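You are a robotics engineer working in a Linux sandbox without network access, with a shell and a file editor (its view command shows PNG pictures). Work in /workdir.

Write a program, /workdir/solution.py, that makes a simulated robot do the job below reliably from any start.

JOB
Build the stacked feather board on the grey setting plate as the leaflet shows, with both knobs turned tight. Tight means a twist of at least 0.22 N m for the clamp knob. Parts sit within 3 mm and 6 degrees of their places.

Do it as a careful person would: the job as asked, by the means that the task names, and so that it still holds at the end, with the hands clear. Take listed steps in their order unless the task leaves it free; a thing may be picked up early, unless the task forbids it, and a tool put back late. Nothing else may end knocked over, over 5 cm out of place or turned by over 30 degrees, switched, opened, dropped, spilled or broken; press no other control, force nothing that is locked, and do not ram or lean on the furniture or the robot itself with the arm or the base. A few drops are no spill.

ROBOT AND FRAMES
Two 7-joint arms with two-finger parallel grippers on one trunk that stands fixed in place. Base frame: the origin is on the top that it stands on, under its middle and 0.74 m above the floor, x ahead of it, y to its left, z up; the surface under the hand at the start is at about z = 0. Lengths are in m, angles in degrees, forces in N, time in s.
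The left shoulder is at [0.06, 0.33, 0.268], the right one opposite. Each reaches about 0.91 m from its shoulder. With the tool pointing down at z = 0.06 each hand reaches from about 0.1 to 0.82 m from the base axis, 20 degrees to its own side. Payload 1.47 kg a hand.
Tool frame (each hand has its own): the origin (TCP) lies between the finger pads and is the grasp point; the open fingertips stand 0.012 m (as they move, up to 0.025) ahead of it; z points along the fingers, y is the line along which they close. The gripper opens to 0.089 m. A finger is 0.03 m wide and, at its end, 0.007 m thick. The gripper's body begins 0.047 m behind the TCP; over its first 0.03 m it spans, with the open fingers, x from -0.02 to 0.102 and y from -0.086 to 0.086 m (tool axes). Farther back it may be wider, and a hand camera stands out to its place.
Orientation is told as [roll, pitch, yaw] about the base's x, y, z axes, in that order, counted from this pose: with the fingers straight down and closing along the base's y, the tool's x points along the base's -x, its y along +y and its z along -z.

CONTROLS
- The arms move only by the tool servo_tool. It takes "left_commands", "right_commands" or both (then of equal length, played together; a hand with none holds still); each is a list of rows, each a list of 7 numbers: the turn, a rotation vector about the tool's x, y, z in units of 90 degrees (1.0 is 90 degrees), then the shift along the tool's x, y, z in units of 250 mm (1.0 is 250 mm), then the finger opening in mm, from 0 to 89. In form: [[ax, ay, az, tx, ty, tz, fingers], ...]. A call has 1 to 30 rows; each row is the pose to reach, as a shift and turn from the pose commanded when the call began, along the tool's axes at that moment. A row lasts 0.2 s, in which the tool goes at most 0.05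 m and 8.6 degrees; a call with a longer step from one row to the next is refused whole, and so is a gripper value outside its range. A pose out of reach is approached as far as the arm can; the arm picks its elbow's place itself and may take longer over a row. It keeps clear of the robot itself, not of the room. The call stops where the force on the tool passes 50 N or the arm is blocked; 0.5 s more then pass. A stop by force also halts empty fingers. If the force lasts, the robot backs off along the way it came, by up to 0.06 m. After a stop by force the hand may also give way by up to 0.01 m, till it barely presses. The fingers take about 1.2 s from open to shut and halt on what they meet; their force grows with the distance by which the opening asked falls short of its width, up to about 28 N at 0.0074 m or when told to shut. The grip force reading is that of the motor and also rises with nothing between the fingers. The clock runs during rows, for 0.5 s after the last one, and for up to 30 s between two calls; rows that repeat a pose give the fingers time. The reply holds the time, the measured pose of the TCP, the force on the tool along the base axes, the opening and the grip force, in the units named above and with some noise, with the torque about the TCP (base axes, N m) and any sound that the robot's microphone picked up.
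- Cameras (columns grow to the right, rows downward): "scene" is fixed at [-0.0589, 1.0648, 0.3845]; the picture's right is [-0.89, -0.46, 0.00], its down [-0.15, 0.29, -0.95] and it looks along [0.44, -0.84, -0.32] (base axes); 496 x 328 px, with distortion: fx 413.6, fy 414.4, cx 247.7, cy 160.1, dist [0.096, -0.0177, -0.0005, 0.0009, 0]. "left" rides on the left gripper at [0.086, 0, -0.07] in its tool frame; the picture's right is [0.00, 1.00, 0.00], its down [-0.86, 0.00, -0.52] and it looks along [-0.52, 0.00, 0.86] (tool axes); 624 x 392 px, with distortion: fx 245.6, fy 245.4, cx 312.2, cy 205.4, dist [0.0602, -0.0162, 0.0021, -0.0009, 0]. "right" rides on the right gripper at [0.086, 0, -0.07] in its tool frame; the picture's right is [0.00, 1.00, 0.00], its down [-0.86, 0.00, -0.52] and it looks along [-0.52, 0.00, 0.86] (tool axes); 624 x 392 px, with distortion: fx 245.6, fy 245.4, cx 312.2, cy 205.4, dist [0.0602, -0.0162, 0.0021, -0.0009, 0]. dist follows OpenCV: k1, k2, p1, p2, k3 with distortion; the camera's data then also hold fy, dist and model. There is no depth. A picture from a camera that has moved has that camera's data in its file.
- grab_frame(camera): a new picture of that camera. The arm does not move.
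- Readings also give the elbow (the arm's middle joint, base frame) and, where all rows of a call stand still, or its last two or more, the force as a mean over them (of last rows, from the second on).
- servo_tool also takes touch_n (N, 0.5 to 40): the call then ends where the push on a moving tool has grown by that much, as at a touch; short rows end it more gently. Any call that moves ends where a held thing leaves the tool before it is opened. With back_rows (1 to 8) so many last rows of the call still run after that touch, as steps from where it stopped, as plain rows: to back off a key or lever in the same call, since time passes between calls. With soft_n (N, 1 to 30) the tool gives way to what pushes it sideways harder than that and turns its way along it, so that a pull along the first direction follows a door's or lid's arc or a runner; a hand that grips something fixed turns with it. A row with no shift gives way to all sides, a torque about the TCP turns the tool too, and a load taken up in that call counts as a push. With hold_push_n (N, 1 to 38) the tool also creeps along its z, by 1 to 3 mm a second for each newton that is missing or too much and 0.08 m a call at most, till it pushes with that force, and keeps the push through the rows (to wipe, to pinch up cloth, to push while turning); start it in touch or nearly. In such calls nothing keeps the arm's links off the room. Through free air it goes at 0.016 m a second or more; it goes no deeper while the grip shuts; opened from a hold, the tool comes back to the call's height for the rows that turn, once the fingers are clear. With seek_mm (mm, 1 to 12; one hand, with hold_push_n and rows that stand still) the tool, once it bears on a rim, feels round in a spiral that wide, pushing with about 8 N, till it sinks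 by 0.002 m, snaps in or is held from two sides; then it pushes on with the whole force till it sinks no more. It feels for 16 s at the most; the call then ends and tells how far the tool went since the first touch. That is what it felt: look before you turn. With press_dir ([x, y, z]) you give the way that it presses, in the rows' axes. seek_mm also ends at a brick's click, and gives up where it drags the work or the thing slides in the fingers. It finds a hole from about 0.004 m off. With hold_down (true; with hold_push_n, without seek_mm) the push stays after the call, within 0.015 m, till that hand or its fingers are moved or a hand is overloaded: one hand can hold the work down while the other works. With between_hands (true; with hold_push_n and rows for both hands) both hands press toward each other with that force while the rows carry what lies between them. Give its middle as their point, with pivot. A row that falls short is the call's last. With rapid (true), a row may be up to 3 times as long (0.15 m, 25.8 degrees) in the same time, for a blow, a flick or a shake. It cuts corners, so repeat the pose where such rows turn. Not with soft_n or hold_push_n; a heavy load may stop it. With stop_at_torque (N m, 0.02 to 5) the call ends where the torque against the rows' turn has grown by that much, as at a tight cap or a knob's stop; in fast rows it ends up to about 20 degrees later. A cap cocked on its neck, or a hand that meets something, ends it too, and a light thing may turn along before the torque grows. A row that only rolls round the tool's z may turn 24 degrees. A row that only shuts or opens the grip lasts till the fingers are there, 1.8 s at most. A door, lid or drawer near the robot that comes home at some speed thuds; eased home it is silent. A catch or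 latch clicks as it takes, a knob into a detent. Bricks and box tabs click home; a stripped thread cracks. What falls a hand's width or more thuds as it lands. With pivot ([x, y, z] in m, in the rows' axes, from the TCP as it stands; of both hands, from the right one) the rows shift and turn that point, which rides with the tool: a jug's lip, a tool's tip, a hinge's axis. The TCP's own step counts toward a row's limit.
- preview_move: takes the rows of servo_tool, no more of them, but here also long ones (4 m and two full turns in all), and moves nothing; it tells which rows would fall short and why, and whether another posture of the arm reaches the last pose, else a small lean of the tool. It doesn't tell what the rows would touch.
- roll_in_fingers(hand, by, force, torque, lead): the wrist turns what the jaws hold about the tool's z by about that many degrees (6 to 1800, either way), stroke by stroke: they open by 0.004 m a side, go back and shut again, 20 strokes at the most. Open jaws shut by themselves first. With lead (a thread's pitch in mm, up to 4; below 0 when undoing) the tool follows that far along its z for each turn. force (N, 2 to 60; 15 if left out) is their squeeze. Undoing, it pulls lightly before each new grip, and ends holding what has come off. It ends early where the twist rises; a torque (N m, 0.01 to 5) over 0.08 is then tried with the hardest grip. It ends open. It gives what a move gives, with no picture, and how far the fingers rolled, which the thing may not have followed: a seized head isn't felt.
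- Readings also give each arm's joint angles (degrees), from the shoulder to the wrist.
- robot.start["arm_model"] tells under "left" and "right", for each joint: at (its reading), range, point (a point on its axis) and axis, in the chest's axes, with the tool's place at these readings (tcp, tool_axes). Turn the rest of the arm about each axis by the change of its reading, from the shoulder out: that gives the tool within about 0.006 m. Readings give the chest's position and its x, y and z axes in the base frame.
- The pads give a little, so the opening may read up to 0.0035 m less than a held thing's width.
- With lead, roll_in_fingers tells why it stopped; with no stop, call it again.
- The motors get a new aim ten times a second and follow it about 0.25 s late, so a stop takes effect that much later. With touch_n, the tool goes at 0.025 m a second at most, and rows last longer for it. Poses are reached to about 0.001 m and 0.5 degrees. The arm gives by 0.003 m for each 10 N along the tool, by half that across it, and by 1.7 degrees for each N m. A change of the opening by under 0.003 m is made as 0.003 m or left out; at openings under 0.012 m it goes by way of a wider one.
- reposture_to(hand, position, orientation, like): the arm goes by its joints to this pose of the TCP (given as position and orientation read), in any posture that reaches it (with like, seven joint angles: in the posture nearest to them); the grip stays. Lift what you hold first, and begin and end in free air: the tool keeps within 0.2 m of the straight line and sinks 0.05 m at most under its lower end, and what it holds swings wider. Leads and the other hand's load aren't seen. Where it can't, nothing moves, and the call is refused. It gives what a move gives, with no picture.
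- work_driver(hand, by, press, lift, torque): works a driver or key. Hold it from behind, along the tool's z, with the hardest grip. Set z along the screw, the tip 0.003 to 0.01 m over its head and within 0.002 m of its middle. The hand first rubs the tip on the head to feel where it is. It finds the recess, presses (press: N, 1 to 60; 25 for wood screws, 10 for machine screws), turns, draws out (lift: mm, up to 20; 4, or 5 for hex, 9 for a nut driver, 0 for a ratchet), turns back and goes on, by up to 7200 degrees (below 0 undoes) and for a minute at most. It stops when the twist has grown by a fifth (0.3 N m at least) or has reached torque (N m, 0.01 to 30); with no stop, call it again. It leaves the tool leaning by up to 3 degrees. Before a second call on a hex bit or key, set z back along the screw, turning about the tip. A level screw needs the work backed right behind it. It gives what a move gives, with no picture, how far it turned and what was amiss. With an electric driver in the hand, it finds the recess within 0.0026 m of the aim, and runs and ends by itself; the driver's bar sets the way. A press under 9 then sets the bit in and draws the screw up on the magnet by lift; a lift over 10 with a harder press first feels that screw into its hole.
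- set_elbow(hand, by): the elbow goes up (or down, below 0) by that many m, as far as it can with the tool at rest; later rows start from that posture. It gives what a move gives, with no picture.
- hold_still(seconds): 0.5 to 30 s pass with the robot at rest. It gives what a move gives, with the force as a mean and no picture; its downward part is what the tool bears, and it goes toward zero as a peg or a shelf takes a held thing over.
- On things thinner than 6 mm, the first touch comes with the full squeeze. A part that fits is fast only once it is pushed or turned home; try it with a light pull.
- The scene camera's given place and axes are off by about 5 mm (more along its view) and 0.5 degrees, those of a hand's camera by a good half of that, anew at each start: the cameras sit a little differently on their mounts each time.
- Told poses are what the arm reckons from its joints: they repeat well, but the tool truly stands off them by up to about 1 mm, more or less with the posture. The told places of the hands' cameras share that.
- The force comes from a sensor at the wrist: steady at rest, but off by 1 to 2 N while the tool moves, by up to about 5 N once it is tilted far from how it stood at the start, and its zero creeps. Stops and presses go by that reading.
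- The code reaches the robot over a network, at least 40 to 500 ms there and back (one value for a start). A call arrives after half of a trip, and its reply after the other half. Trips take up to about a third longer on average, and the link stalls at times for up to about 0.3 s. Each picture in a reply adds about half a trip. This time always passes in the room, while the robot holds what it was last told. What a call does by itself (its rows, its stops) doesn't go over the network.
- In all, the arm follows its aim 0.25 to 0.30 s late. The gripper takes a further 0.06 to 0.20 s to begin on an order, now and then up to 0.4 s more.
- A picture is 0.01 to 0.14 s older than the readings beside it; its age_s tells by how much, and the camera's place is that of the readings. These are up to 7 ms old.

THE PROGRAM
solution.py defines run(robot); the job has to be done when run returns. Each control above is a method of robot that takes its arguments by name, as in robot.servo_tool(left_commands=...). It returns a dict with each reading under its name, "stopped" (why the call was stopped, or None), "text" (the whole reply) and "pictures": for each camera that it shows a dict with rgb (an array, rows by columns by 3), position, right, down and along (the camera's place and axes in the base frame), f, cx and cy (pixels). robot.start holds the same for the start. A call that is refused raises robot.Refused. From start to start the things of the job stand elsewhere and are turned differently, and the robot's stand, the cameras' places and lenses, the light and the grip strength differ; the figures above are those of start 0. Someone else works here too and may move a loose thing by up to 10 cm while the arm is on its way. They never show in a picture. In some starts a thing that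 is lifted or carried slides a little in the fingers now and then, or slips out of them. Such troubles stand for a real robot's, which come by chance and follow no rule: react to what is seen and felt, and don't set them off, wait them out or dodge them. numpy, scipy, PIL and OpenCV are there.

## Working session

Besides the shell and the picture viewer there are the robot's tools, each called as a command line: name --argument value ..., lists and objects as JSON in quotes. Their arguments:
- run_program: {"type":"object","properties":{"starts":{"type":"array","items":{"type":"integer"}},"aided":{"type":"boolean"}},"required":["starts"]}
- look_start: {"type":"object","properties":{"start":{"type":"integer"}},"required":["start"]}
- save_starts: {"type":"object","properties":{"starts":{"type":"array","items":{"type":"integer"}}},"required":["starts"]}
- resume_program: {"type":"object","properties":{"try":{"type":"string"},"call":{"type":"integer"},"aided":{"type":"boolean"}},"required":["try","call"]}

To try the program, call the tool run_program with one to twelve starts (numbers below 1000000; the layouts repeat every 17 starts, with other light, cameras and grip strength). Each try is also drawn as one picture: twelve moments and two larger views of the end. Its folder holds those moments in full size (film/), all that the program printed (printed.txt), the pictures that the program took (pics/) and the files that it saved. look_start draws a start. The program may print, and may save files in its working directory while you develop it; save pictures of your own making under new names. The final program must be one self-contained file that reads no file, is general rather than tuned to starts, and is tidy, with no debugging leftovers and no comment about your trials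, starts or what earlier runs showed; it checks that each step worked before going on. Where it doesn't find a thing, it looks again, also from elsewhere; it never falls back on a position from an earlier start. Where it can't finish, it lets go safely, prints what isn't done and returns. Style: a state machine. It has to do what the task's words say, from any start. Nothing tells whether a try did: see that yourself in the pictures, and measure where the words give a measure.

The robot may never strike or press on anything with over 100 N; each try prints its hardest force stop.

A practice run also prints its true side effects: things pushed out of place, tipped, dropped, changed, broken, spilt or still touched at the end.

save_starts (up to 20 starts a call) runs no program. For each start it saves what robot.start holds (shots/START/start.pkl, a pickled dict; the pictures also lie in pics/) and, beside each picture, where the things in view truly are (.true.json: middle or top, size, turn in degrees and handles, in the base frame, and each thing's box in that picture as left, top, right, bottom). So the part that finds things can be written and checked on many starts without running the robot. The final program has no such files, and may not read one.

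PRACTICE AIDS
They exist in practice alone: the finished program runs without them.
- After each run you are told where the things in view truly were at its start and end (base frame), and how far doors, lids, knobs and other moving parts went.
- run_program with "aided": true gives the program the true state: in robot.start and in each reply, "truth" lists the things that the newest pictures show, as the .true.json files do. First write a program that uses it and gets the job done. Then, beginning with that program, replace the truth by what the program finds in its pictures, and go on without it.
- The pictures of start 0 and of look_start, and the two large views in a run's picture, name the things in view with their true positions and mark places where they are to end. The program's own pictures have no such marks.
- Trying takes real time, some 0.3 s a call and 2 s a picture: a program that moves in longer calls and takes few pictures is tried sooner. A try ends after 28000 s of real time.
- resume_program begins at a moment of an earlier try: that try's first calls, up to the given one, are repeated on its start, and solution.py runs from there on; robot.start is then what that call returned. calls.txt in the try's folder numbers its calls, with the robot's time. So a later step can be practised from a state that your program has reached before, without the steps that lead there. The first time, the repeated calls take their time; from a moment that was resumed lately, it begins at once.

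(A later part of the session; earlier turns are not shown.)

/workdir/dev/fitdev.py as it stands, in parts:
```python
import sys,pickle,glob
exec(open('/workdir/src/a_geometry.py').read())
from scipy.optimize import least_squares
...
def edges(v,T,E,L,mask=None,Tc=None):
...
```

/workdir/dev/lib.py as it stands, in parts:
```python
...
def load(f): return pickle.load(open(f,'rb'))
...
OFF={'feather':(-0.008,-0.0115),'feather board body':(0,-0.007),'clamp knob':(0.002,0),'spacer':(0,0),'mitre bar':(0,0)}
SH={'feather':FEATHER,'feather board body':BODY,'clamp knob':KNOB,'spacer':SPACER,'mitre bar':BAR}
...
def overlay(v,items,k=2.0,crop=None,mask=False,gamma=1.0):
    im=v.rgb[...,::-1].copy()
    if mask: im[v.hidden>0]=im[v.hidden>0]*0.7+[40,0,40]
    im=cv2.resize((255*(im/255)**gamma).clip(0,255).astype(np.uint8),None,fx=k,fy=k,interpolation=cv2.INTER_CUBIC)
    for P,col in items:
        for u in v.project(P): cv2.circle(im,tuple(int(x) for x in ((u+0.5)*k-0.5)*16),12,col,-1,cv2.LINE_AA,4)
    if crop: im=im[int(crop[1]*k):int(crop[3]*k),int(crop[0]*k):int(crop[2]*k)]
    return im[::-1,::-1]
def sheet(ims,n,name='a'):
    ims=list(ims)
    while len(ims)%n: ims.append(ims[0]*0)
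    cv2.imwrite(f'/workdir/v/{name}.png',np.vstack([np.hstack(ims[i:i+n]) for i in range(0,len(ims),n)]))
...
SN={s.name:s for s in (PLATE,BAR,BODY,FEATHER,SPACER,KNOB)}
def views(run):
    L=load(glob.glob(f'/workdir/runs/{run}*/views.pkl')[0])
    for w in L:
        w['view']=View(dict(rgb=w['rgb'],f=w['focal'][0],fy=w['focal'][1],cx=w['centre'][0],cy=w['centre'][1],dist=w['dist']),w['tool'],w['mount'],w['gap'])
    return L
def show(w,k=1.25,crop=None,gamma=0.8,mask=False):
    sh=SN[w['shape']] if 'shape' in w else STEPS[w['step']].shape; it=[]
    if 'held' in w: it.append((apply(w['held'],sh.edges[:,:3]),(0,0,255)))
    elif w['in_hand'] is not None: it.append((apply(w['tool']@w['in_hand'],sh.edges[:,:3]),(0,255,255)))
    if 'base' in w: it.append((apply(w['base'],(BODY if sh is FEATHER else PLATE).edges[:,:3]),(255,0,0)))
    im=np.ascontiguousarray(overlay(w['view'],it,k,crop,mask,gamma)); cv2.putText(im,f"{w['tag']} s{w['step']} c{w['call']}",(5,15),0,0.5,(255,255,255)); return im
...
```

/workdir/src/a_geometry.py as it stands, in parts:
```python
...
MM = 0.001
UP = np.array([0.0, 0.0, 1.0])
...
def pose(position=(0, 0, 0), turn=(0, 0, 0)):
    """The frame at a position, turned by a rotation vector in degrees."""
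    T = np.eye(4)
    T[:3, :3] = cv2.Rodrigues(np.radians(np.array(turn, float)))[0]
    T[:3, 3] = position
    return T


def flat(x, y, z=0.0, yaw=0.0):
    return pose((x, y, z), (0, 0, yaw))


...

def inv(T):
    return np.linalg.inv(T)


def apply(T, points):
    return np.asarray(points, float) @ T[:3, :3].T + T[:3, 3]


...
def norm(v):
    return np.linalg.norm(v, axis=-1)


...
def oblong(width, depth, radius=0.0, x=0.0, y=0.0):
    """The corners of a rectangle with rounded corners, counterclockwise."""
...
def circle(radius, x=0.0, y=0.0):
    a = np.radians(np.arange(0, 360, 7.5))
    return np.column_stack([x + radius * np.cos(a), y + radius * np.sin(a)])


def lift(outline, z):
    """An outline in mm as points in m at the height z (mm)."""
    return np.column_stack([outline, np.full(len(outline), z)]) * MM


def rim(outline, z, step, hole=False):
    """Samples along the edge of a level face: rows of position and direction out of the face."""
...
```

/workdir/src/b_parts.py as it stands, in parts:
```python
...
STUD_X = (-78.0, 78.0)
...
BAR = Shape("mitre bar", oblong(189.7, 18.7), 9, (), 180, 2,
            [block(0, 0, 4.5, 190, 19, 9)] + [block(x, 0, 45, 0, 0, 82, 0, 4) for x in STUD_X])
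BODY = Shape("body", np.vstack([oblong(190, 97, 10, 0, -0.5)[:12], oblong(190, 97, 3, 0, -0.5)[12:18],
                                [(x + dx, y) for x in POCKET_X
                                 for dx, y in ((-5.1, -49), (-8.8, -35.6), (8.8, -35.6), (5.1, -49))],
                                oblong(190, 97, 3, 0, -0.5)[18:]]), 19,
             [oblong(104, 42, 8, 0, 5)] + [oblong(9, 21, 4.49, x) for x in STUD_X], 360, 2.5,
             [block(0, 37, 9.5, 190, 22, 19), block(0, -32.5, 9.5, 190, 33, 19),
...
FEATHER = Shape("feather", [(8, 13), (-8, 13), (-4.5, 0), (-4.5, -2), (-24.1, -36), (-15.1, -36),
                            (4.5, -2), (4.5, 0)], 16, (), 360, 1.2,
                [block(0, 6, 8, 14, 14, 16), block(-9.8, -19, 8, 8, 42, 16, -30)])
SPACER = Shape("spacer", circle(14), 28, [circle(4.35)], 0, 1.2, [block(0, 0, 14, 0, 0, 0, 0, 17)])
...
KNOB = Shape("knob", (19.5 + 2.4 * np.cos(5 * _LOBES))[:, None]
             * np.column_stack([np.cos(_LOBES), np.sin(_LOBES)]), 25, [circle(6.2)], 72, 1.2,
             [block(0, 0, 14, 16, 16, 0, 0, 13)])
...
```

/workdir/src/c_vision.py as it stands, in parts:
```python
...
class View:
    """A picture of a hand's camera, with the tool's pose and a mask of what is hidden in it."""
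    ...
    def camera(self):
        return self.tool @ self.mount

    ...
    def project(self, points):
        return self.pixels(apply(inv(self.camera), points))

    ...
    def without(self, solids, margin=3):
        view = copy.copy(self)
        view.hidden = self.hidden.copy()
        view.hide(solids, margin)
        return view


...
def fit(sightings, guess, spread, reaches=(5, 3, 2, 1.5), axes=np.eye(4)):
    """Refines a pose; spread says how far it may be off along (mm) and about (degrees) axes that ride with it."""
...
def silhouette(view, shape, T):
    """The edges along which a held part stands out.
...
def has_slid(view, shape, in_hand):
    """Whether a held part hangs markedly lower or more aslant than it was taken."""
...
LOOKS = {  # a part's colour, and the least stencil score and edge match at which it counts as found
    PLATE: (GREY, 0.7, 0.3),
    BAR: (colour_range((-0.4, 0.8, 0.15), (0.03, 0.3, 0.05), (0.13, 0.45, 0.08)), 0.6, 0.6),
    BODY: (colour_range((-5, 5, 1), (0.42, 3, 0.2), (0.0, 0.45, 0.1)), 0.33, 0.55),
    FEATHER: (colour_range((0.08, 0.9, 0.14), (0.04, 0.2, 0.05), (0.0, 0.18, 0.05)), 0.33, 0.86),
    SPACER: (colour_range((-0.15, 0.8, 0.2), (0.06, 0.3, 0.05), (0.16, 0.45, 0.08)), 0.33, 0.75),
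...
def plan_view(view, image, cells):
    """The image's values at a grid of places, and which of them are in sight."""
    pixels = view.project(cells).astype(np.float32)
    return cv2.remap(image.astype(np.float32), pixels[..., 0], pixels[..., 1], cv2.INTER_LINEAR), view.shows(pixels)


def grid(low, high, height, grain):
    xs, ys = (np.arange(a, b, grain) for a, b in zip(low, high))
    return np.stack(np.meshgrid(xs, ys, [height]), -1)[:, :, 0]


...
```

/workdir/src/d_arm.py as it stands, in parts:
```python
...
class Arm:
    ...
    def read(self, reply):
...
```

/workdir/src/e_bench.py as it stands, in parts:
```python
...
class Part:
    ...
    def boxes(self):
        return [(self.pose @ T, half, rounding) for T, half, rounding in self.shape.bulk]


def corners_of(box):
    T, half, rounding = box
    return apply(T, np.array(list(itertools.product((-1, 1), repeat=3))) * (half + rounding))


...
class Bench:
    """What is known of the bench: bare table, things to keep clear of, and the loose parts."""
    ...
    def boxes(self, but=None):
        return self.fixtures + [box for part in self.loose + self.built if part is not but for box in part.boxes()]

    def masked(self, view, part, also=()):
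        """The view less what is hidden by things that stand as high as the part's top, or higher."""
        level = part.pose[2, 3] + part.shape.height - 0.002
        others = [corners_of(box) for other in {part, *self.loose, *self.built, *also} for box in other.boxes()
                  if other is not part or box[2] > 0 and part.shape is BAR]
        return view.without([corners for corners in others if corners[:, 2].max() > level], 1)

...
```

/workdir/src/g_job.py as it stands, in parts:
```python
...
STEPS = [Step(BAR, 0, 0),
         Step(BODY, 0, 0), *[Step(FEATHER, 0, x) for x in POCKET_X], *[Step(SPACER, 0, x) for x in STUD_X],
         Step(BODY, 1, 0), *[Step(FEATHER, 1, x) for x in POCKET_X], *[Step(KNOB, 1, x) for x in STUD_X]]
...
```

```bash
cd /workdir; cat > dev/x3.py <<'E'
exec(open('/workdir/dev/lib.py').read())
import io,contextlib
rows=[];ims=[]
for d in sorted(glob.glob('/workdir/runs/02[567]_start*')):
    run=d.split('/')[-1]
    L=load(d+'/views.pkl')
    for w in L:
        if w['tag']!='lineup' or not w['truth']: continue
        sh=STEPS[w['step']].shape; T=w['tool']@w['in_hand']
        c=[t for t in w['truth'] if SH.get(t['name']) is sh]
        if not c: continue
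        t=min(c,key=lambda t:norm(np.array(t['centre'])-apply(T,(0,0,sh.height/2))))
        off=OFF[t['name']]; hz={BAR:0.0445}.get(sh,sh.height/2)
        e=inv(w['tool'])[:3,:3]@(np.array(t['centre'])-apply(T,(*off,hz)))/MM
        v=View(dict(rgb=w['rgb'],f=w['focal'][0],fy=w['focal'][1],cx=w['centre'][0],cy=w['centre'][1],dist=w['dist']),w['tool'],w['mount'],w['gap'])
        s=io.StringIO()
        with contextlib.redirect_stdout(s): r=has_slid(v,sh,w['in_hand'])
        if r or norm(e)>2.2 or t.get('tilt',0)>2:
            print(run,w['call'],sh.name,e.round(1),'tilt',t.get('tilt'),r,s.getvalue().strip())
            if sh is FEATHER:
                w['view']=v; u=v.project(apply(T,(0,0,0.008))); 
                ims.append(show(w,4,(int(u[0])-45,int(u[1])-35,int(u[0])+45,int(u[1])+35)))
sheet(ims,4)
E
OMP_NUM_THREADS=1 python dev/x3.py
```

```text
025_start1 591 knob [117.3 187.3 108.4] tilt 0 False slide [-0.654  0.267  0.   ] 0.0 0.69
025_start1 727 knob [3.2 1.9 0.4] tilt 1 False slide [-0.683  0.54   0.   ] 0.0 0.68
025_start2 40 mitre bar [-1.1  0.   0.8] tilt 0 True slide [1.786 0.065 5.313] 3.5 0.52
025_start2 69 body [ 0.  -0.5  4.5] tilt 1 True slide [ 0.55  -0.068  4.716] 0.0 0.87
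025_start2 76 body [-0.4 -0.3  4. ] tilt 0 True slide [ 0.648 -0.03   4.64 ] 0.1 0.82
025_start2 84 body [-0.4 -0.2  4.3] tilt 0 True slide [ 0.445 -0.014  4.547] 0.4 0.82
025_start2 94 body [-0.7  0.2  4. ] tilt 0 True slide [0.513 0.117 4.461] 0.3 0.84
025_start2 108 body [-0.5 -1.   0.3] tilt 5 False slide [-0.03   0.43  -2.685] 1.7 0.41
025_start2 421 feather [-0.2 -0.2  3.6] tilt 7 True slide [ 5.335  0.603 -5.629] 3.4 0.83
025_start2 428 feather [-1.9 -0.2  4.1] tilt 7 True slide [-2.669 -0.167  6.116] 4.1 0.95
025_start2 440 feather [-2.3 -0.6  4.2] tilt 7 True slide [-2.637 -0.175  5.787] 4.4 0.97
025_start2 446 feather [-2.5 -0.8  3.7] tilt 7 True slide [-2.688 -0.212  5.818] 4.7 0.94
025_start2 453 feather [-2.  -0.5  3.3] tilt 7 True slide [-2.603 -0.142  5.762] 4.4 0.90
025_start2 459 feather [-2.3 -1.1  3.5] tilt 7 True slide [-2.49  -0.077  5.661] 4.5 0.92
025_start2 467 feather [-2.3 -0.1  3.7] tilt 7 True slide [-2.626 -0.201  5.772] 4.7 0.95
025_start2 473 feather [-2.2 -0.6  3.5] tilt 7 True slide [-2.697 -0.121  5.951] 3.9 0.92
025_start2 479 feather [-2.6 -1.4  3.5] tilt 7 True slide [-2.985 -0.153  5.699] 4.2 0.94
025_start2 489 feather [-2.4 -0.5  3.3] tilt 7 True slide [-3.021 -0.345  5.999] 3.9 0.94
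025_start2 500 feather [-2.9  0.2  4.1] tilt 7 True slide [-2.952 -0.045  6.027] 3.8 0.94
025_start2 741 knob [232.5 253.8 109.5] tilt 0 False slide [-0.638  0.113  0.   ] 0.0 0.58
025_start3 467 knob [-216.2 -406.3  109.9] tilt 0 False slide [-1.347  0.257  0.   ] 0.0 0.66
026_start0 263 spacer [ 0.4 -0.3  0.4] tilt 0 True slide [ 2.983 -1.06  -1.351] 5.4 0.68
026_start0 566 knob [ 48.1 148.9  26.3] tilt 0 False slide [-1.058 -0.265  0.   ] 0.0 0.55
026_start1 465 knob [  15.7 -222.3  109.5] tilt 0 False slide [-0.8    0.405  0.   ] 0.0 0.71
026_start1 550 knob [-0.8 -2.9 -0.3] tilt 0 False slide [-0.981 -0.067  0.   ] 0.0 0.66
026_start2 144 feather [ 0.9 -0.1  2.8] tilt 5 True slide [ 4.834  0.419 -5.267] 3.2 0.77
026_start2 166 feather [ 0.8 -0.1  3. ] tilt 5 True slide [ 5.816  0.334 -7.653] 4.6 0.72
026_start2 250 feather [ 0.8 -0.6  1.9] tilt 4 False slide [0.471 0.196 2.574] 0.8 0.91
026_start2 255 feather [-0.7 -0.8  2.3] tilt 3 False slide [-0.972 -0.122  1.972] 1.8 0.90
026_start2 259 feather [-1.2 -0.4  1.1] tilt 3 False slide [-1.027 -0.116  2.02 ] 1.8 0.93
026_start4 481 knob [ 0.  -2.2  0.4] tilt 0 False slide [-0.456 -0.627  0.   ] 0.0 1.00
026_start4 556 knob [125.9 -92.1  26.1] tilt 0 False slide [-0.881 -0.571  0.   ] 0.0 1.00
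027_start10 169 feather [-0.2  0.5  1.7] tilt 4 True slide [ 3.594  0.432 -4.574] 2.7 0.75
027_start10 266 spacer [ 0.5 -0.2  0.4] tilt 0 True slide [ 2.151  0.363 -3.423] 0.7 0.72
027_start10 288 spacer [-0.3 -0.3  0.2] tilt 0 True slide [ 2.965  0.235 -4.137] 0.9 0.71
027_start10 407 feather [-0.4  0.   3. ] tilt 6 True slide [ 6.128  0.455 -7.874] 4.8 0.73
027_start10 429 feather [0.4 0.  1.8] tilt 3 True slide [ 6.616  0.561 -8.771] 5.4 0.76
027_start10 609 knob [ 1.8 -1.8 -0.2] tilt 1 False slide [-0.041  0.116  0.   ] 0.0 0.60
027_start10 686 knob [125.7  93.   26.4] tilt 0 False slide [-0.399  0.036 -0.   ] 0.0 0.62
027_start11 70 mitre bar [ 1.   0.1 -0.6] tilt 0 True slide [ 1.239 -1.104  3.889] 3.1 0.56
027_start11 95 mitre bar [ 0.2  0.  -0. ] tilt 0 True slide [-0.954  0.288 -3.962] 3.3 0.90
027_start11 521 knob [-522.5   -7.7  109.5] tilt 0 False slide [-1.276  0.511 -0.   ] 0.0 0.72
027_start11 594 knob [-2.4 -0.6 -0.5] tilt 0 False slide [-0.896 -1.029  0.   ] 0.0 0.77
027_start12 71 mitre bar [-0.9 -0.5  3.3] tilt 2 True slide [ 0.585 -0.188  3.416] 2.0 0.73
027_start12 76 mitre bar [-0.9  0.   3. ] tilt 2 True slide [0.484 0.    3.581] 2.1 0.75
027_start12 80 mitre bar [-1.3 -0.4  2.9] tilt 2 True slide [ 0.46  -0.011  3.655] 2.2 0.72
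027_start12 84 mitre bar [-0.7  0.6  2.7] tilt 2 True slide [0.471 0.01  3.675] 2.2 0.75
027_start12 95 mitre bar [-1.2  0.5  3.3] tilt 2 True slide [ 0.511 -0.003  3.804] 2.3 0.73
027_start12 106 mitre bar [-1.5 -0.2  3.2] tilt 2 True slide [0.528 0.006 3.958] 2.3 0.74
027_start12 704 knob [-92.  154.9 109.1] tilt 0 False slide [-1.642 -0.017  0.   ] 0.0 0.49
027_start12 783 knob [-0.6 -2.8  0.6] tilt 0 False slide [-1.282 -0.161  0.   ] 0.0 0.49
027_start14 475 knob [ 0.5 -2.2 -0.1] tilt 0 False slide [-1.504 -0.243  0.   ] 0.0 0.72
027_start14 544 knob [154.4  -0.   26.7] tilt 0 False slide [-2.215  0.11  -0.   ] 0.0 0.77
027_start15 197 feather [ 0.5 -0.5  2.3] tilt 3 False slide [0.069 0.091 1.541] 1.3 0.95
027_start15 513 knob [-2.7 -0.9 -0.3] tilt 0 False slide [-0.591  0.144  0.   ] 0.0 1.00
027_start15 584 knob [154.8   1.2  26.5] tilt 0 False slide [-0.331  0.084  0.   ] 0.0 1.00
027_start16 48 mitre bar [-0.2 -0.5 -0.6] tilt 0 True slide [-1.015  0.252 -5.908] 4.5 0.87
027_start16 128 feather [ 1.1 -0.2  1.9] tilt 3 False slide [1.053 0.527 2.933] 0.6 0.95
027_start16 359 feather [0.6 0.9 2.5] tilt 4 False slide [0.784 0.862 2.525] 0.7 0.91
027_start16 623 knob [-1.4 -2.  -0.2] tilt 1 False slide [-1.119  0.541  0.   ] 0.0 0.74
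027_start16 692 knob [155.6  -1.1  26.3] tilt 0 False slide [-1.696  0.259  0.   ] 0.0 1.00
027_start5 556 knob [-2.1 -0.6 -0.3] tilt 0 False slide [-2.076  0.491  0.   ] 0.0 0.75
027_start5 625 knob [125.7  93.   26.8] tilt 0 False slide [-0.813  0.776 -0.   ] 0.0 0.71
027_start6 122 feather [0.7 0.4 1.7] tilt 5 True slide [ 5.335 -1.272 -6.208] 2.9 0.51
027_start8 103 feather [-0.2  0.1  2.5] tilt 5 True slide [-0.283  0.211  3.736] 1.7 0.92
```

View /workdir/v/a.png

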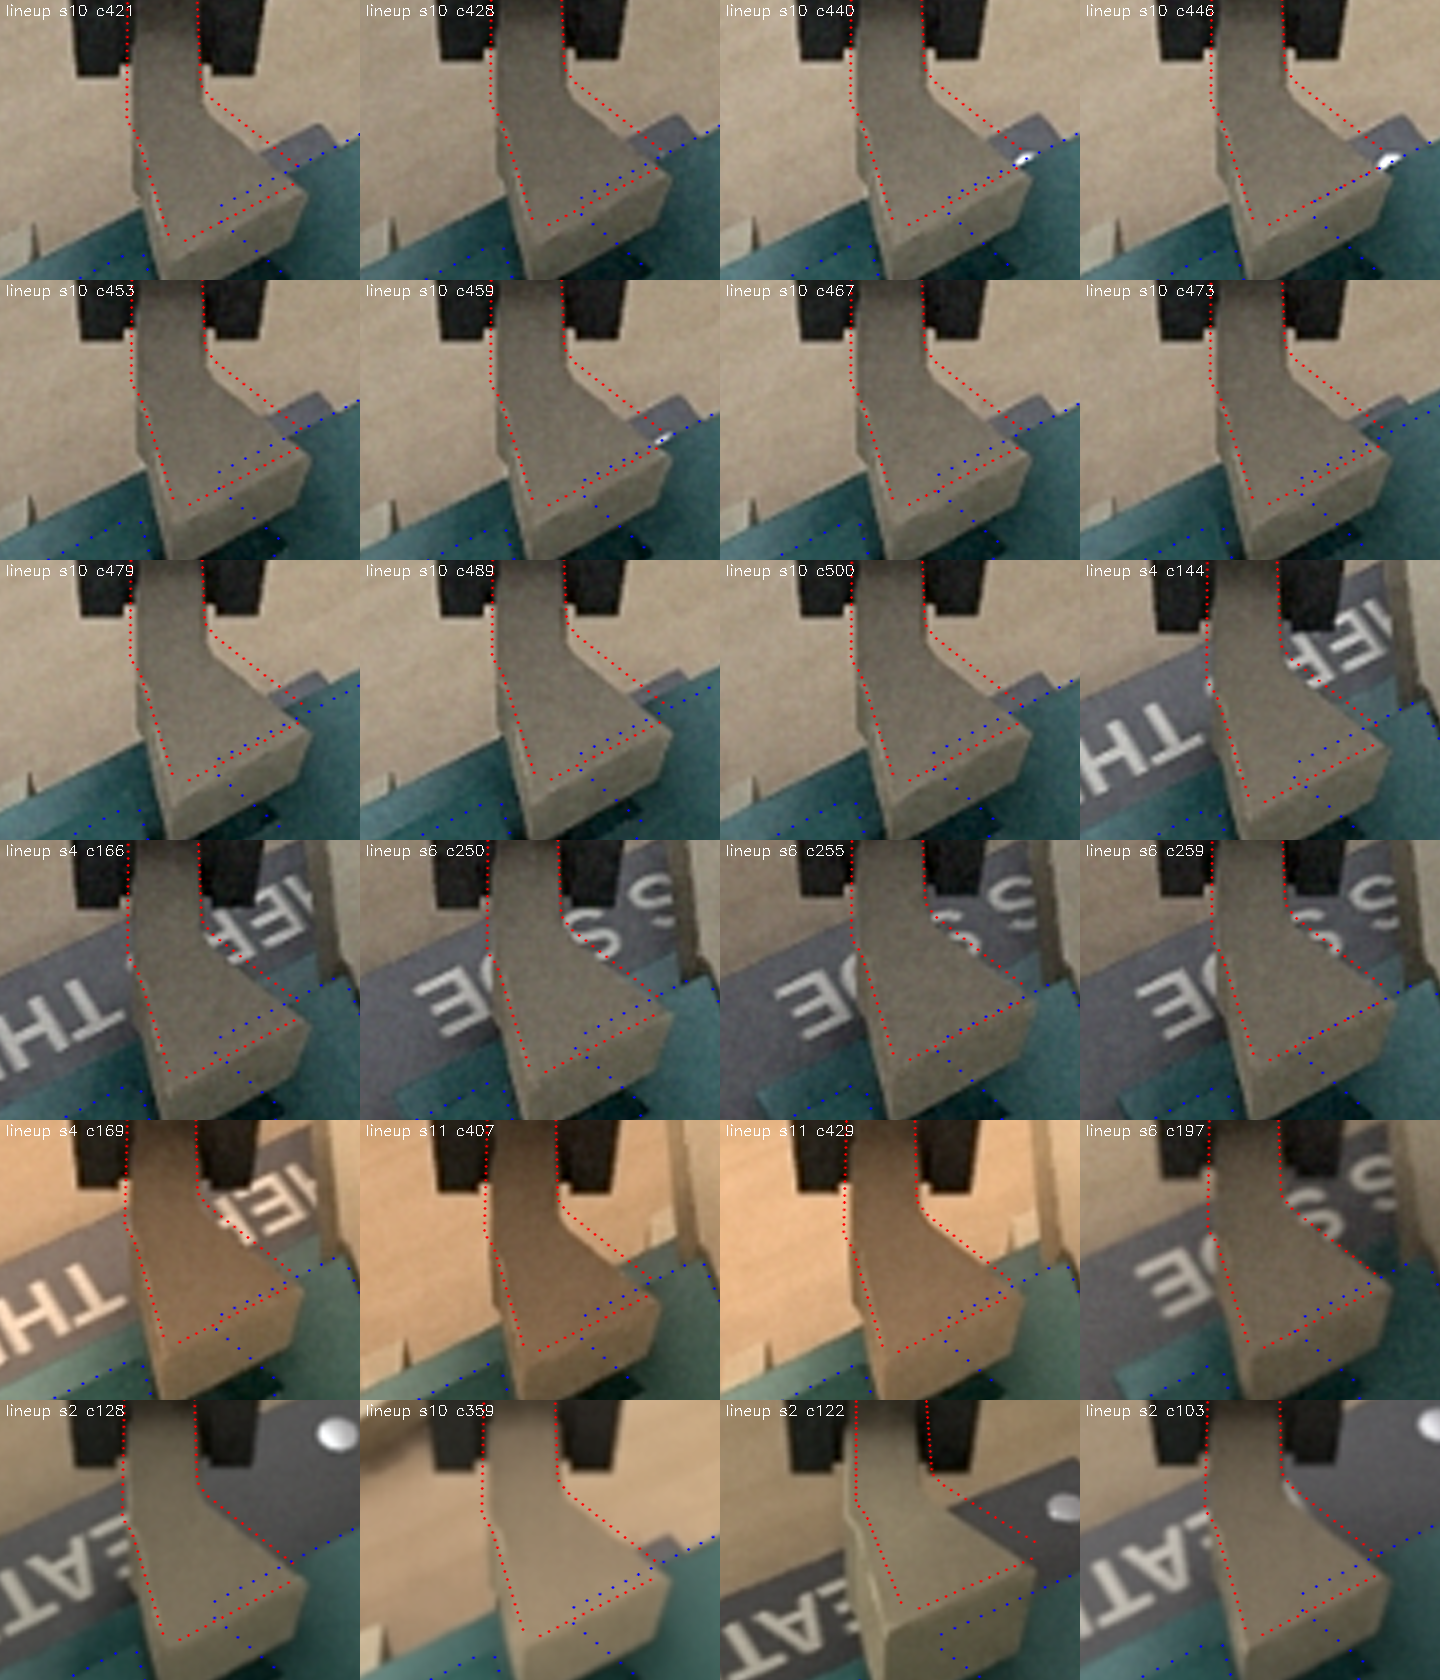

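```bash
cd /workdir; cat > dev/x3.py <<'E'
exec(open('/workdir/dev/lib.py').read())
rows=collections.defaultdict(list)
for d in sorted(glob.glob('/workdir/runs/02[567]_start*')):
    run=d.split('/')[-1]
    L=load(d+'/views.pkl'); prev=None
    for w in L:
        first=prev!='lineup'; prev=w['tag']
        if w['tag']!='lineup' or not w['truth'] or not first: continue
        sh=STEPS[w['step']].shape; T=w['tool']@w['in_hand']
        c=[t for t in w['truth'] if SH.get(t['name']) is sh]
        if not c: continue
        t=min(c,key=lambda t:norm(np.array(t['centre'])-apply(T,(0,0,sh.height/2))))
        off=OFF[t['name']]; hz={BAR:0.0445}.get(sh,sh.height/2)
        e=inv(w['tool'])[:3,:3]@(np.array(t['centre'])-apply(T,(*off,hz)))/MM
        if norm(e)>20: continue
        v=View(dict(rgb=w['rgb'],f=w['focal'][0],fy=w['focal'][1],cx=w['centre'][0],cy=w['centre'][1],dist=w['dist']),w['tool'],w['mount'],w['gap'])
        B=Bench.__new__(Bench); B.loose=[]; B.built=[Part(SN[n],X) for n,X in w['built']]; v=B.masked(v,Part(sh,T))
        f=fit([(v,ed) for ed in silhouette(v,sh,T)],T,(3,1,0,0,0,0),(12,8,5,3,2.5),inv(w['in_hand']))
        x=(w['in_hand']@inv(T)@f.pose@inv(w['in_hand']))[:2,3]/MM
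        rows[sh.name].append((e[2]>1.4 or t['tilt']>1,run[2:],w['call'],e[2],t['tilt'],x[0],x[1],f.match,e[0]))
for n,r in rows.items():
    a=np.array([q[5:8] for q in r if not q[0]]); print(n,len(a),'x',np.percentile(a[:,0],[0,5,50,95,100]).round(1),'y',np.percentile(a[:,1],[0,100]).round(1),'match',np.percentile(a[:,2],[0,5,50]).round(2))
    for q in r:
        if q[0] or abs(q[5])>1.3: print('   ',q[0],q[1],q[2],'dz %.1f tilt %d | x %.1f y %.1f m %.2f | true x %.1f'%q[3:])
E
OMP_NUM_THREADS=1 python dev/x3.py
```

```text
mitre bar 22 x [-0.4 -0.4  0.3  0.7  1. ] y [-1.1  0.8] match [0.88 0.93 1.  ]
    True 7_start12 71 dz 3.3 tilt 2 | x 0.2 y -0.2 m 1.00 | true x -0.9
body 36 x [-0.6 -0.3  0.3  0.7  2.2] y [-1.1  0.9] match [0.43 0.51 0.7 ]
    True 5_start2 69 dz 4.5 tilt 1 | x 0.9 y -0.0 m 0.25 | true x 0.0
    True 5_start2 76 dz 4.0 tilt 0 | x 1.0 y 0.0 m 0.24 | true x -0.4
    True 5_start2 84 dz 4.3 tilt 0 | x 0.9 y -0.0 m 0.24 | true x -0.4
    True 5_start2 94 dz 4.0 tilt 0 | x 1.0 y 0.2 m 0.21 | true x -0.7
    True 5_start2 108 dz 0.3 tilt 5 | x 0.5 y 0.1 m 0.28 | true x -0.5
    True 5_start2 119 dz 1.0 tilt 2 | x 0.3 y 0.3 m 0.48 | true x -1.0
    True 5_start2 124 dz 1.4 tilt 2 | x -0.1 y -0.2 m 0.50 | true x -1.3
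    True 5_start2 131 dz 0.8 tilt 2 | x 0.0 y -0.5 m 0.51 | true x -0.8
    False 7_start7 338 dz 0.0 tilt 0 | x 2.2 y -0.4 m 0.52 | true x 1.7
feather 167 x [-0.7 -0.4  0.4  1.2  1.6] y [-1.1  0.9] match [0.64 0.68 0.79]
    True 5_start2 421 dz 3.6 tilt 7 | x 2.6 y 0.5 m 0.70 | true x -0.2
    True 5_start2 428 dz 4.1 tilt 7 | x 0.4 y -0.0 m 0.70 | true x -1.9
    True 5_start2 440 dz 4.2 tilt 7 | x 0.3 y 0.0 m 0.81 | true x -2.3
    True 5_start2 446 dz 3.7 tilt 7 | x 0.3 y -0.1 m 0.74 | true x -2.5
    True 5_start2 453 dz 3.3 tilt 7 | x 0.3 y -0.0 m 0.72 | true x -2.0
    True 5_start2 459 dz 3.5 tilt 7 | x 0.4 y 0.1 m 0.70 | true x -2.3
    True 5_start2 467 dz 3.7 tilt 7 | x 0.3 y -0.1 m 0.75 | true x -2.3
    True 5_start2 473 dz 3.5 tilt 7 | x 0.2 y 0.0 m 0.68 | true x -2.2
    True 5_start2 479 dz 3.5 tilt 7 | x -0.1 y 0.0 m 0.68 | true x -2.6
    True 5_start2 489 dz 3.3 tilt 7 | x -0.1 y -0.2 m 0.68 | true x -2.4
    True 5_start2 500 dz 4.1 tilt 7 | x 0.0 y 0.2 m 0.77 | true x -2.9
    False 5_start2 574 dz -0.4 tilt 0 | x 1.6 y -0.0 m 0.86 | true x 0.6
    True 6_start2 144 dz 2.8 tilt 5 | x 2.3 y 0.4 m 0.68 | true x 0.9
    True 6_start2 166 dz 3.0 tilt 5 | x 2.2 y 0.3 m 0.72 | true x 0.8
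    True 6_start2 250 dz 1.9 tilt 4 | x 1.7 y 0.3 m 0.68 | true x 0.8
    False 6_start4 353 dz 0.1 tilt 0 | x 1.5 y -0.4 m 0.76 | true x 0.0
    True 7_start10 169 dz 1.7 tilt 4 | x 1.3 y 0.6 m 0.69 | true x -0.2
    True 7_start10 407 dz 3.0 tilt 6 | x 2.0 y 0.6 m 0.70 | true x -0.4
    True 7_start10 429 dz 1.8 tilt 3 | x 2.0 y 0.6 m 0.66 | true x 0.4
    True 7_start15 197 dz 2.3 tilt 3 | x 1.0 y 0.3 m 0.75 | true x 0.5
    True 7_start16 128 dz 1.9 tilt 3 | x 2.4 y 0.6 m 0.67 | true x 1.1
    True 7_start16 359 dz 2.5 tilt 4 | x 2.0 y 0.9 m 0.68 | true x 0.6
    True 7_start6 122 dz 1.7 tilt 5 | x 2.4 y -1.0 m 0.45 | true x 0.7
    False 7_start7 142 dz -0.6 tilt 0 | x 1.4 y -0.1 m 0.81 | true x 0.8
    False 7_start7 209 dz -0.8 tilt 0 | x 1.4 y -0.1 m 0.76 | true x 0.9
    True 7_start8 103 dz 2.5 tilt 5 | x 1.5 y 0.4 m 0.64 | true x -0.2
spacer 37 x [-0.8 -0.7 -0.1  0.7  1.1] y [-1.   0.6] match [0.56 0.76 0.94]
knob 15 x [-2.  -1.6 -0.8 -0.2  0. ] y [-1.1  0.5] match [0.51 0.55 0.86]
    True 5_start2 875 dz 0.5 tilt 2 | x 0.4 y -0.1 m 0.98 | true x -0.4
    False 7_start14 475 dz -0.1 tilt 0 | x -1.4 y -0.2 m 0.86 | true x 0.5
    False 7_start5 556 dz -0.3 tilt 0 | x -2.0 y 0.5 m 0.92 | true x -2.1
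```

```bash
cd /workdir; ls start0/pics; cat > dev/x3.py <<'E'
exec(open('/workdir/dev/lib.py').read())
L=views('026_start2'); ims=[]
S=[w for w in L if w['tag']=='search']
P={0:(0.528,0.266,0.006),1:(0.385,0.21,0.008),2:(0.601,-0.048,0.008)}
for k,idx in ((0,(0,1,2,6,7,8)),(1,(3,4,5,0,1,2))):
    for i in idx:
        v=S[i]['view']; u=v.project(np.array(P[k])).round().astype(int); u=np.clip(u,(45,45),(624-45,392-45))
        m=LOOKS[FEATHER][0](*np.moveaxis(v.tint,-1,0))
        c=lambda a: cv2.resize(a[u[1]-45:u[1]+45,u[0]-45:u[0]+45].astype(np.uint8),None,fx=3,fy=3)
        ims.append(np.vstack([c((v.rgb[...,::-1]*1.3).clip(0,255)),c(np.dstack([m*255]*3))]))
sheet(ims,6)
for t in S[0]['truth']: print(t)
E
OMP_NUM_THREADS=1 python dev/x3.py | grep -E "knob|spacer|bar" | head -5
```

```text
000_left.json
000_left.png
000_right.json
000_right.png
000_scene.json
000_scene.png
{'name': 'mitre bar', 'centre': [0.35, 0.37, 0.053], 'size': [0.19, 0.019, 0.089], 'yaw': -90.0, 'tilt': 0, 'foot_top_z': [0.008, 0.097]}
{'name': 'spacer', 'centre': [0.35, 0.448, 0.051], 'size': [0.028, 0.028, 0.028], 'yaw': 149.0, 'tilt': 0, 'foot_top_z': [0.037, 0.065]}
{'name': 'spacer', 'centre': [0.351, 0.292, 0.051], 'size': [0.028, 0.028, 0.028], 'yaw': -35.0, 'tilt': 0, 'foot_top_z': [0.037, 0.065]}
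{'name': 'clamp knob', 'centre': [0.279, 0.111, 0.013], 'size': [0.04, 0.042, 0.025], 'yaw': 18.0, 'tilt': 0, 'foot_top_z': [0.0, 0.025]}
{'name': 'clamp knob', 'centre': [0.432, -0.023, 0.013], 'size': [0.04, 0.042, 0.025], 'yaw': -87.0, 'tilt': 0, 'foot_top_z': [0.0, 0.025]}
```

View /workdir/v/a.png

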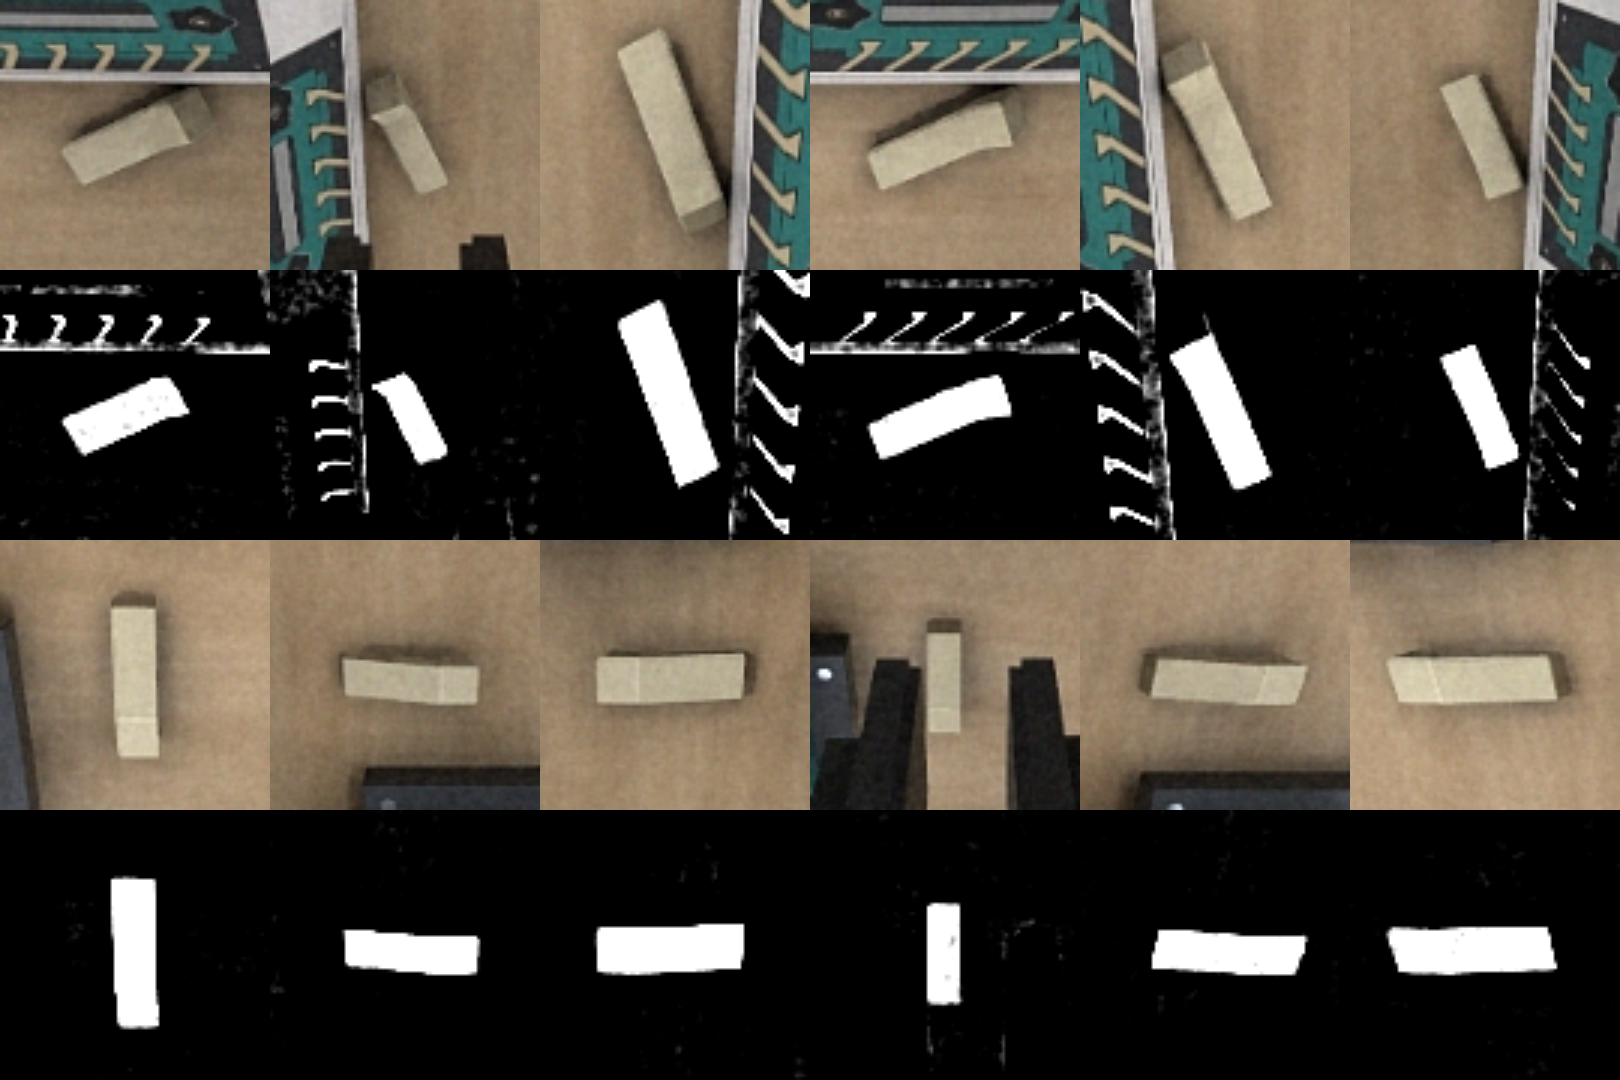

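```bash
cd /workdir; cp -r src /tmp/src_ctx5; cat > dev/x4.py <<'E'
exec(open('/workdir/dev/lib.py').read())
L=views('026_start2'); ims=[]
for w in L:
    if w['tag']=='close' and w['shape']=='spacer' and len(ims)<1: ims.append(w)
for run in ('026_start0','026_start1'):
  for w in views(run):
    if w['tag'] in('approach','check','recover'):
        for n,T in w['loose']:
            if n=='knob':
                d=T[:3,3]-w['view'].camera[:3,3]; u=w['view'].project(T[:3,3])
                if 30<u[0]<590 and 30<u[1]<360: ims.append((abs(d[2])/norm(d)+norm(d)*1.5,w,T))
ims=sorted(ims[1:],key=lambda q:q[0])[:6]
out=[]
for _,w,T in ims:
    u=w['view'].project(apply(T,(0,0,0.012))).astype(int); u=np.clip(u,(40,40),(584,352))
    out.append(np.ascontiguousarray(overlay(w['view'],[(apply(T,lift(circle(11)[::2],0)),(0,0,255)),(apply(T,lift(KNOB.outline[::2],12)),(0,255,0))],6,(u[0]-40,u[1]-40,u[0]+40,u[1]+40),gamma=0.5)))
sheet(out,3)
E
OMP_NUM_THREADS=1 python dev/x4.py
```

```text
(no output)
```

View /workdir/v/a.png

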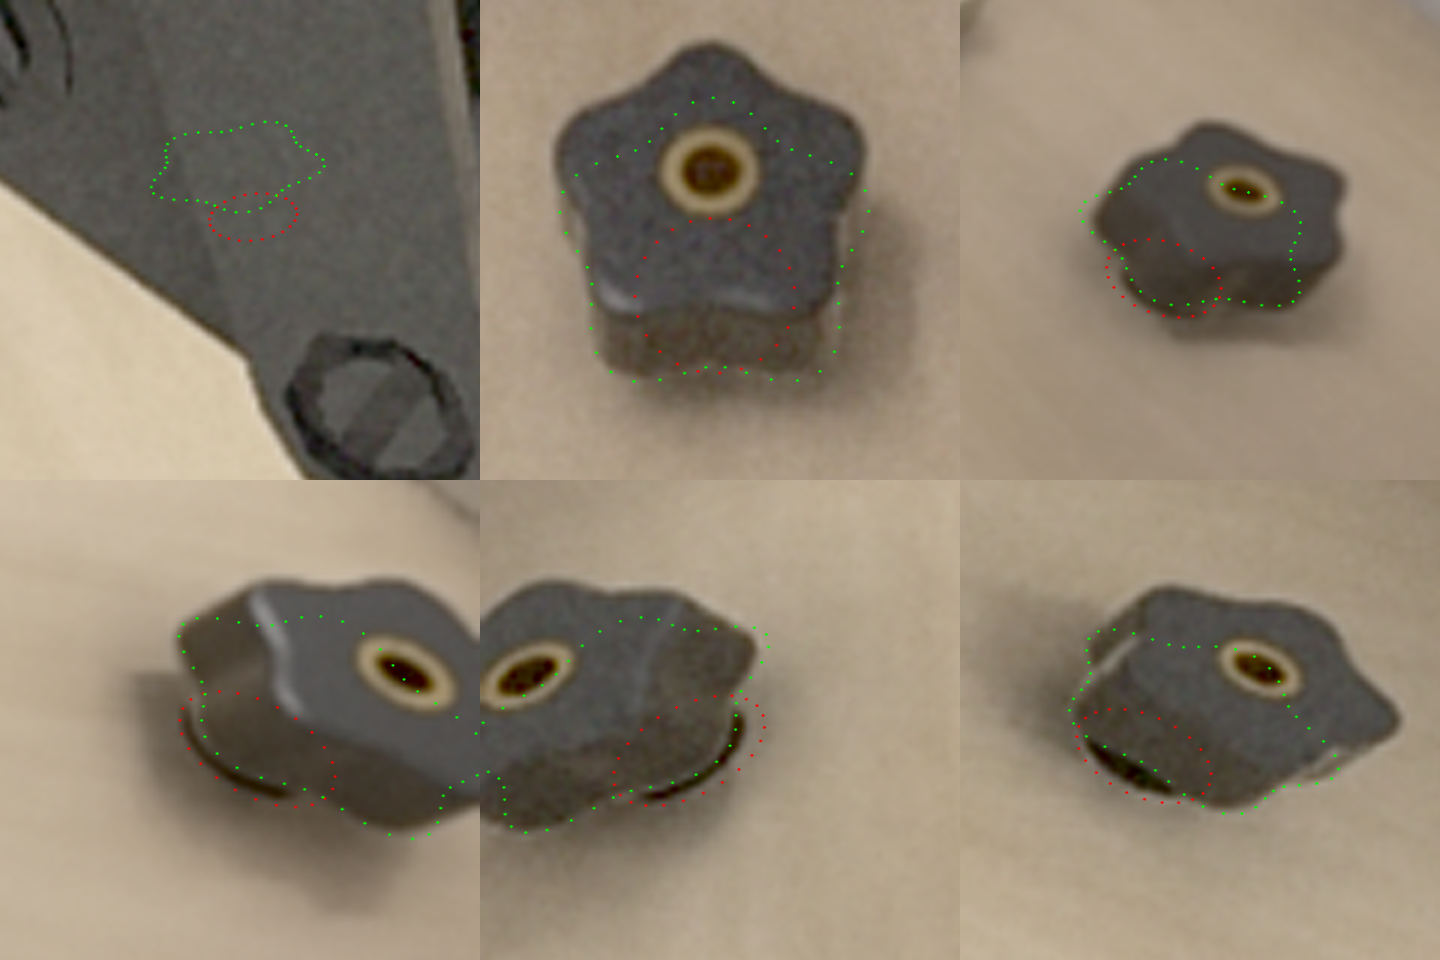

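```bash
cd /workdir; cat >> src/c_vision.py <<'E'


# ------------------------------------------------------------------ finding parts that have fallen

def skin_of(prisms, step):
    """Even samples over upright prisms (outline, low, high in mm): rows of position and outward direction."""
    rows = []
    for outline, low, high in prisms:
        cells = grid(outline.min(0) + step / 2, outline.max(0), 0, step).reshape(-1, 3)[:, :2]
        inside = [cell for cell in cells if cv2.pointPolygonTest(outline.astype(np.float32), cell, False) > 0]
        rows += [np.hstack([lift(inside, z), [outward] * len(inside)]) for z, outward in ((low, -UP), (high, UP))]
        rows += [rim(outline, z, step) for z in np.arange(low + step / 2, high, step)]
    return np.vstack(rows)


SKINS = {
    BAR: skin_of([(BAR.outline, 0, 9)] + [(circle(4, x), 9, 89) for x in STUD_X], 4.5),
    BODY: skin_of([(oblong(190, 22, 0, 0, 37), 0, 19), (oblong(190, 33, 0, 0, -32.5), 0, 19)]
                  + [(oblong(43, 42, 0, x, 5), 0, 19) for x in (-73.5, 73.5)], 10),
    FEATHER: skin_of([(FEATHER.outline, 0, 16)], 2.67),
    SPACER: skin_of([(SPACER.outline, 0, 28)], 4),
    KNOB: skin_of([(KNOB.outline, 12, 25), (circle(10.5), 0, 12)], 4),
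}
RESTS = {  # the directions of a part's own frame that can point down when it has come to rest
    BAR: [-UP, (0, 1, 0)],
    BODY: [-UP, UP],
    FEATHER: [-UP, UP, (-0.95, 0.31, 0), (0.87, -0.5, 0), (0, 1, 0)],
    SPACER: [-UP, (1, 0, 0)],
    KNOB: [-UP, UP, (0.68, 0.5, -0.53)],
}


def colour_mask(view, shape):
    return cv2.GaussianBlur(LOOKS[shape][0](*np.moveaxis(view.tint, -1, 0)).astype(np.float32), (0, 0), 1.5)


def colour_votes(views, shape, cells):
    """For a grid of places: how well two views or more agree that something of the part's colour is there."""
    values, visible = np.array([plan_view(view, colour_mask(view, shape), cells) for view in views]).swapaxes(0, 1)
    return cv2.GaussianBlur(np.where(visible, values, 1).min(0) * (visible.sum(0) >= 2), (0, 0), 2)


def lying_pose(views, shape, spot):
    """The pose in which a part, on something as high as `spot` and near it, best explains the patches of its colour.

    Faces that are turned up show that colour; steep ones seldom do. Returns the pose and its match."""
    skin, masks, random = SKINS[shape], [colour_mask(view, shape) for view in views], np.random.default_rng(0)
    middle = skin[:, :3].mean(0)

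    def weigh(places, turns):
        points, normals = (rows @ turns.swapaxes(1, 2) for rows in (skin[:, :3] - middle, skin[:, 3:]))
        places = places - UP * points[..., 2].min(1)[:, None]
        points, up = points + places[:, None], np.interp(normals[..., 2], (0.4, 0.8), (0.1, 1))
        score = full = 1e-9
        for view, mask in zip(views, masks):
            colour, visible = plan_view(view, mask, points)
            rays = view.camera[:3, 3] - points
            area = visible * np.maximum((rays * normals).sum(-1) / norm(rays), 0)
            score = score + (area * (colour * (0.3 + 0.7 * up) - (1 - colour) * 0.8 * up)).sum(1)
            full = full + (area * up).sum(1)
        return score, score / full, places

    def climb(place, turn, rounds, tipping):
        for share in rounds:
            jitter = np.vstack([np.zeros(6), random.normal(size=(24, 6))]) * share
            places = np.abs(UP * (place + jitter[:, :3] * 0.008 * tipping)) + (1, 1, 0) * (
                place + jitter[:, :3] * 0.2 * shape.radius)
            turns = Rotation.from_rotvec(jitter[:, 3:] * (0.3 * tipping, 0.3 * tipping, 0.25)).as_matrix() @ turn
            scores = weigh(places, turns)[0]
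            place, turn = places[scores.argmax()], turns[scores.argmax()]
        return scores.max(), place, turn

    def best(trials, count):
        return sorted(trials, key=lambda trial: -trial[0])[:count]

    trials = [climb(spot, flat(0, 0, 0, yaw)[:3, :3] @ swing(down, -UP)[:3, :3], (1, 1, 0.6), False)
              for down in RESTS[shape] for yaw in range(0, 360, 30)]
    trials = best([climb(*trial[1:], np.geomspace(0.5, 0.08, 6), False) for trial in best(trials, 16)], 5)
    tipped = best([climb(*trial[1:], np.geomspace(1, 0.1, 20), True) for trial in trials], 1)[0]
    print("   lying", [(round(t[0]), (-t[2][2]).round(1).tolist()) for t in trials + [tipped]])  #dbg
    _, place, turn = tipped if tipped[0] > 1.12 * trials[0][0] else trials[0]
    _, match, places = weigh(place[None], turn[None])
    return pose(places[0], Rotation.from_matrix(turn).as_rotvec(degrees=True)) @ pose(-middle), match[0]
E
python - <<'E'
import re
p='/workdir/src/a_geometry.py'; s=open(p).read()
s=s.replace('''def inv(T):''','''def swing(direction, to):
    """The shortest turn that takes one direction to another."""
    axis = np.cross(direction, to) + (1e-9, 0, 0)
    return pose(turn=axis / norm(axis) * np.degrees(np.arctan2(norm(axis), np.dot(direction, to))))


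def inv(T):''')
open(p,'w').write(s)
E
cat > dev/x3.py <<'E'
exec(open('/workdir/dev/lib.py').read())
L=views('026_start2'); ims=[]
S=[w for w in L if w['tag']=='search']
for idx,hint in (((0,1,2),(0.519,0.194)),((3,4,5),(0.373,0.185)),((6,7,8),(0.509,0.312)),((0,1,2),(0.42,0.2))):
    t0=time.time()
    vs=[S[i]['view'].without([corners_of(b) for n,T in S[i]['loose']+S[i]['built'] if n=='feather' for b in Part(FEATHER,T).boxes()],4) for i in idx]
    cells=grid(np.array(hint)-0.12,np.array(hint)+0.12,0.01,0.003); V=colour_votes(vs,FEATHER,cells)
    spot=cells[np.unravel_index(V.argmax(),V.shape)]*(1,1,0); print(spot,V.max())
    T,m=lying_pose(vs,FEATHER,spot); print(apply(T,(-0.008,-0.0115,0.008)),-T[2,:3],m,time.time()-t0)
    for v in vs:
        u=np.clip(v.project(spot).astype(int),(45,45),(579,347))
        ims.append(np.ascontiguousarray(overlay(v,[(apply(T,FEATHER.edges[:,:3]),(0,0,255)),(apply(T,FEATHER.edges[:,:3]*(1,1,0)),(255,0,0))],3,(u[0]-45,u[1]-45,u[0]+45,u[1]+45))))
sheet(ims,6)
E
OMP_NUM_THREADS=1 python dev/x3.py
```

```text
[0.525 0.272 0.   ] 0.7146197
   lying [(208, [0.9, -0.5, -0.0]), (208, [0.9, -0.5, -0.0]), (208, [0.9, -0.5, -0.0]), (208, [0.9, -0.5, -0.0]), (206, [-1.0, 0.3, -0.0]), (212, [0.9, -0.4, 0.0])]
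[0.527 0.267 0.006] [ 0.867 -0.498 -0.   ] 0.6743664239748083 1.2713866233825684
[0.394 0.209 0.   ] 0.7408118
   lying [(283, [-1.0, 0.3, -0.0]), (283, [-1.0, 0.3, -0.0]), (283, [-1.0, 0.3, -0.0]), (282, [-1.0, 0.3, -0.0]), (282, [-1.0, 0.3, -0.0]), (283, [-1.0, 0.3, -0.0])]
[0.383 0.211 0.007] [-0.951  0.31  -0.   ] 0.81996992397927 1.2236218452453613
[0.524 0.273 0.   ] 0.7424237
   lying [(241, [-1.0, 0.3, -0.0]), (241, [-1.0, 0.3, -0.0]), (241, [0.9, -0.5, -0.0]), (241, [-1.0, 0.3, -0.0]), (241, [0.9, -0.5, -0.0]), (246, [0.9, -0.4, -0.1])]
[0.525 0.27  0.007] [-0.951  0.31  -0.   ] 0.6997594733143169 1.2617883682250977
[0.396 0.209 0.   ] 0.7265633
   lying [(255, [-1.0, 0.3, -0.0]), (255, [-1.0, 0.3, -0.0]), (255, [-1.0, 0.3, -0.0]), (255, [-1.0, 0.3, -0.0]), (254, [-1.0, 0.3, -0.0]), (256, [-1.0, 0.3, -0.0])]
[0.383 0.21  0.007] [-0.951  0.31  -0.   ] 0.7835044761898579 1.216355323791504
```

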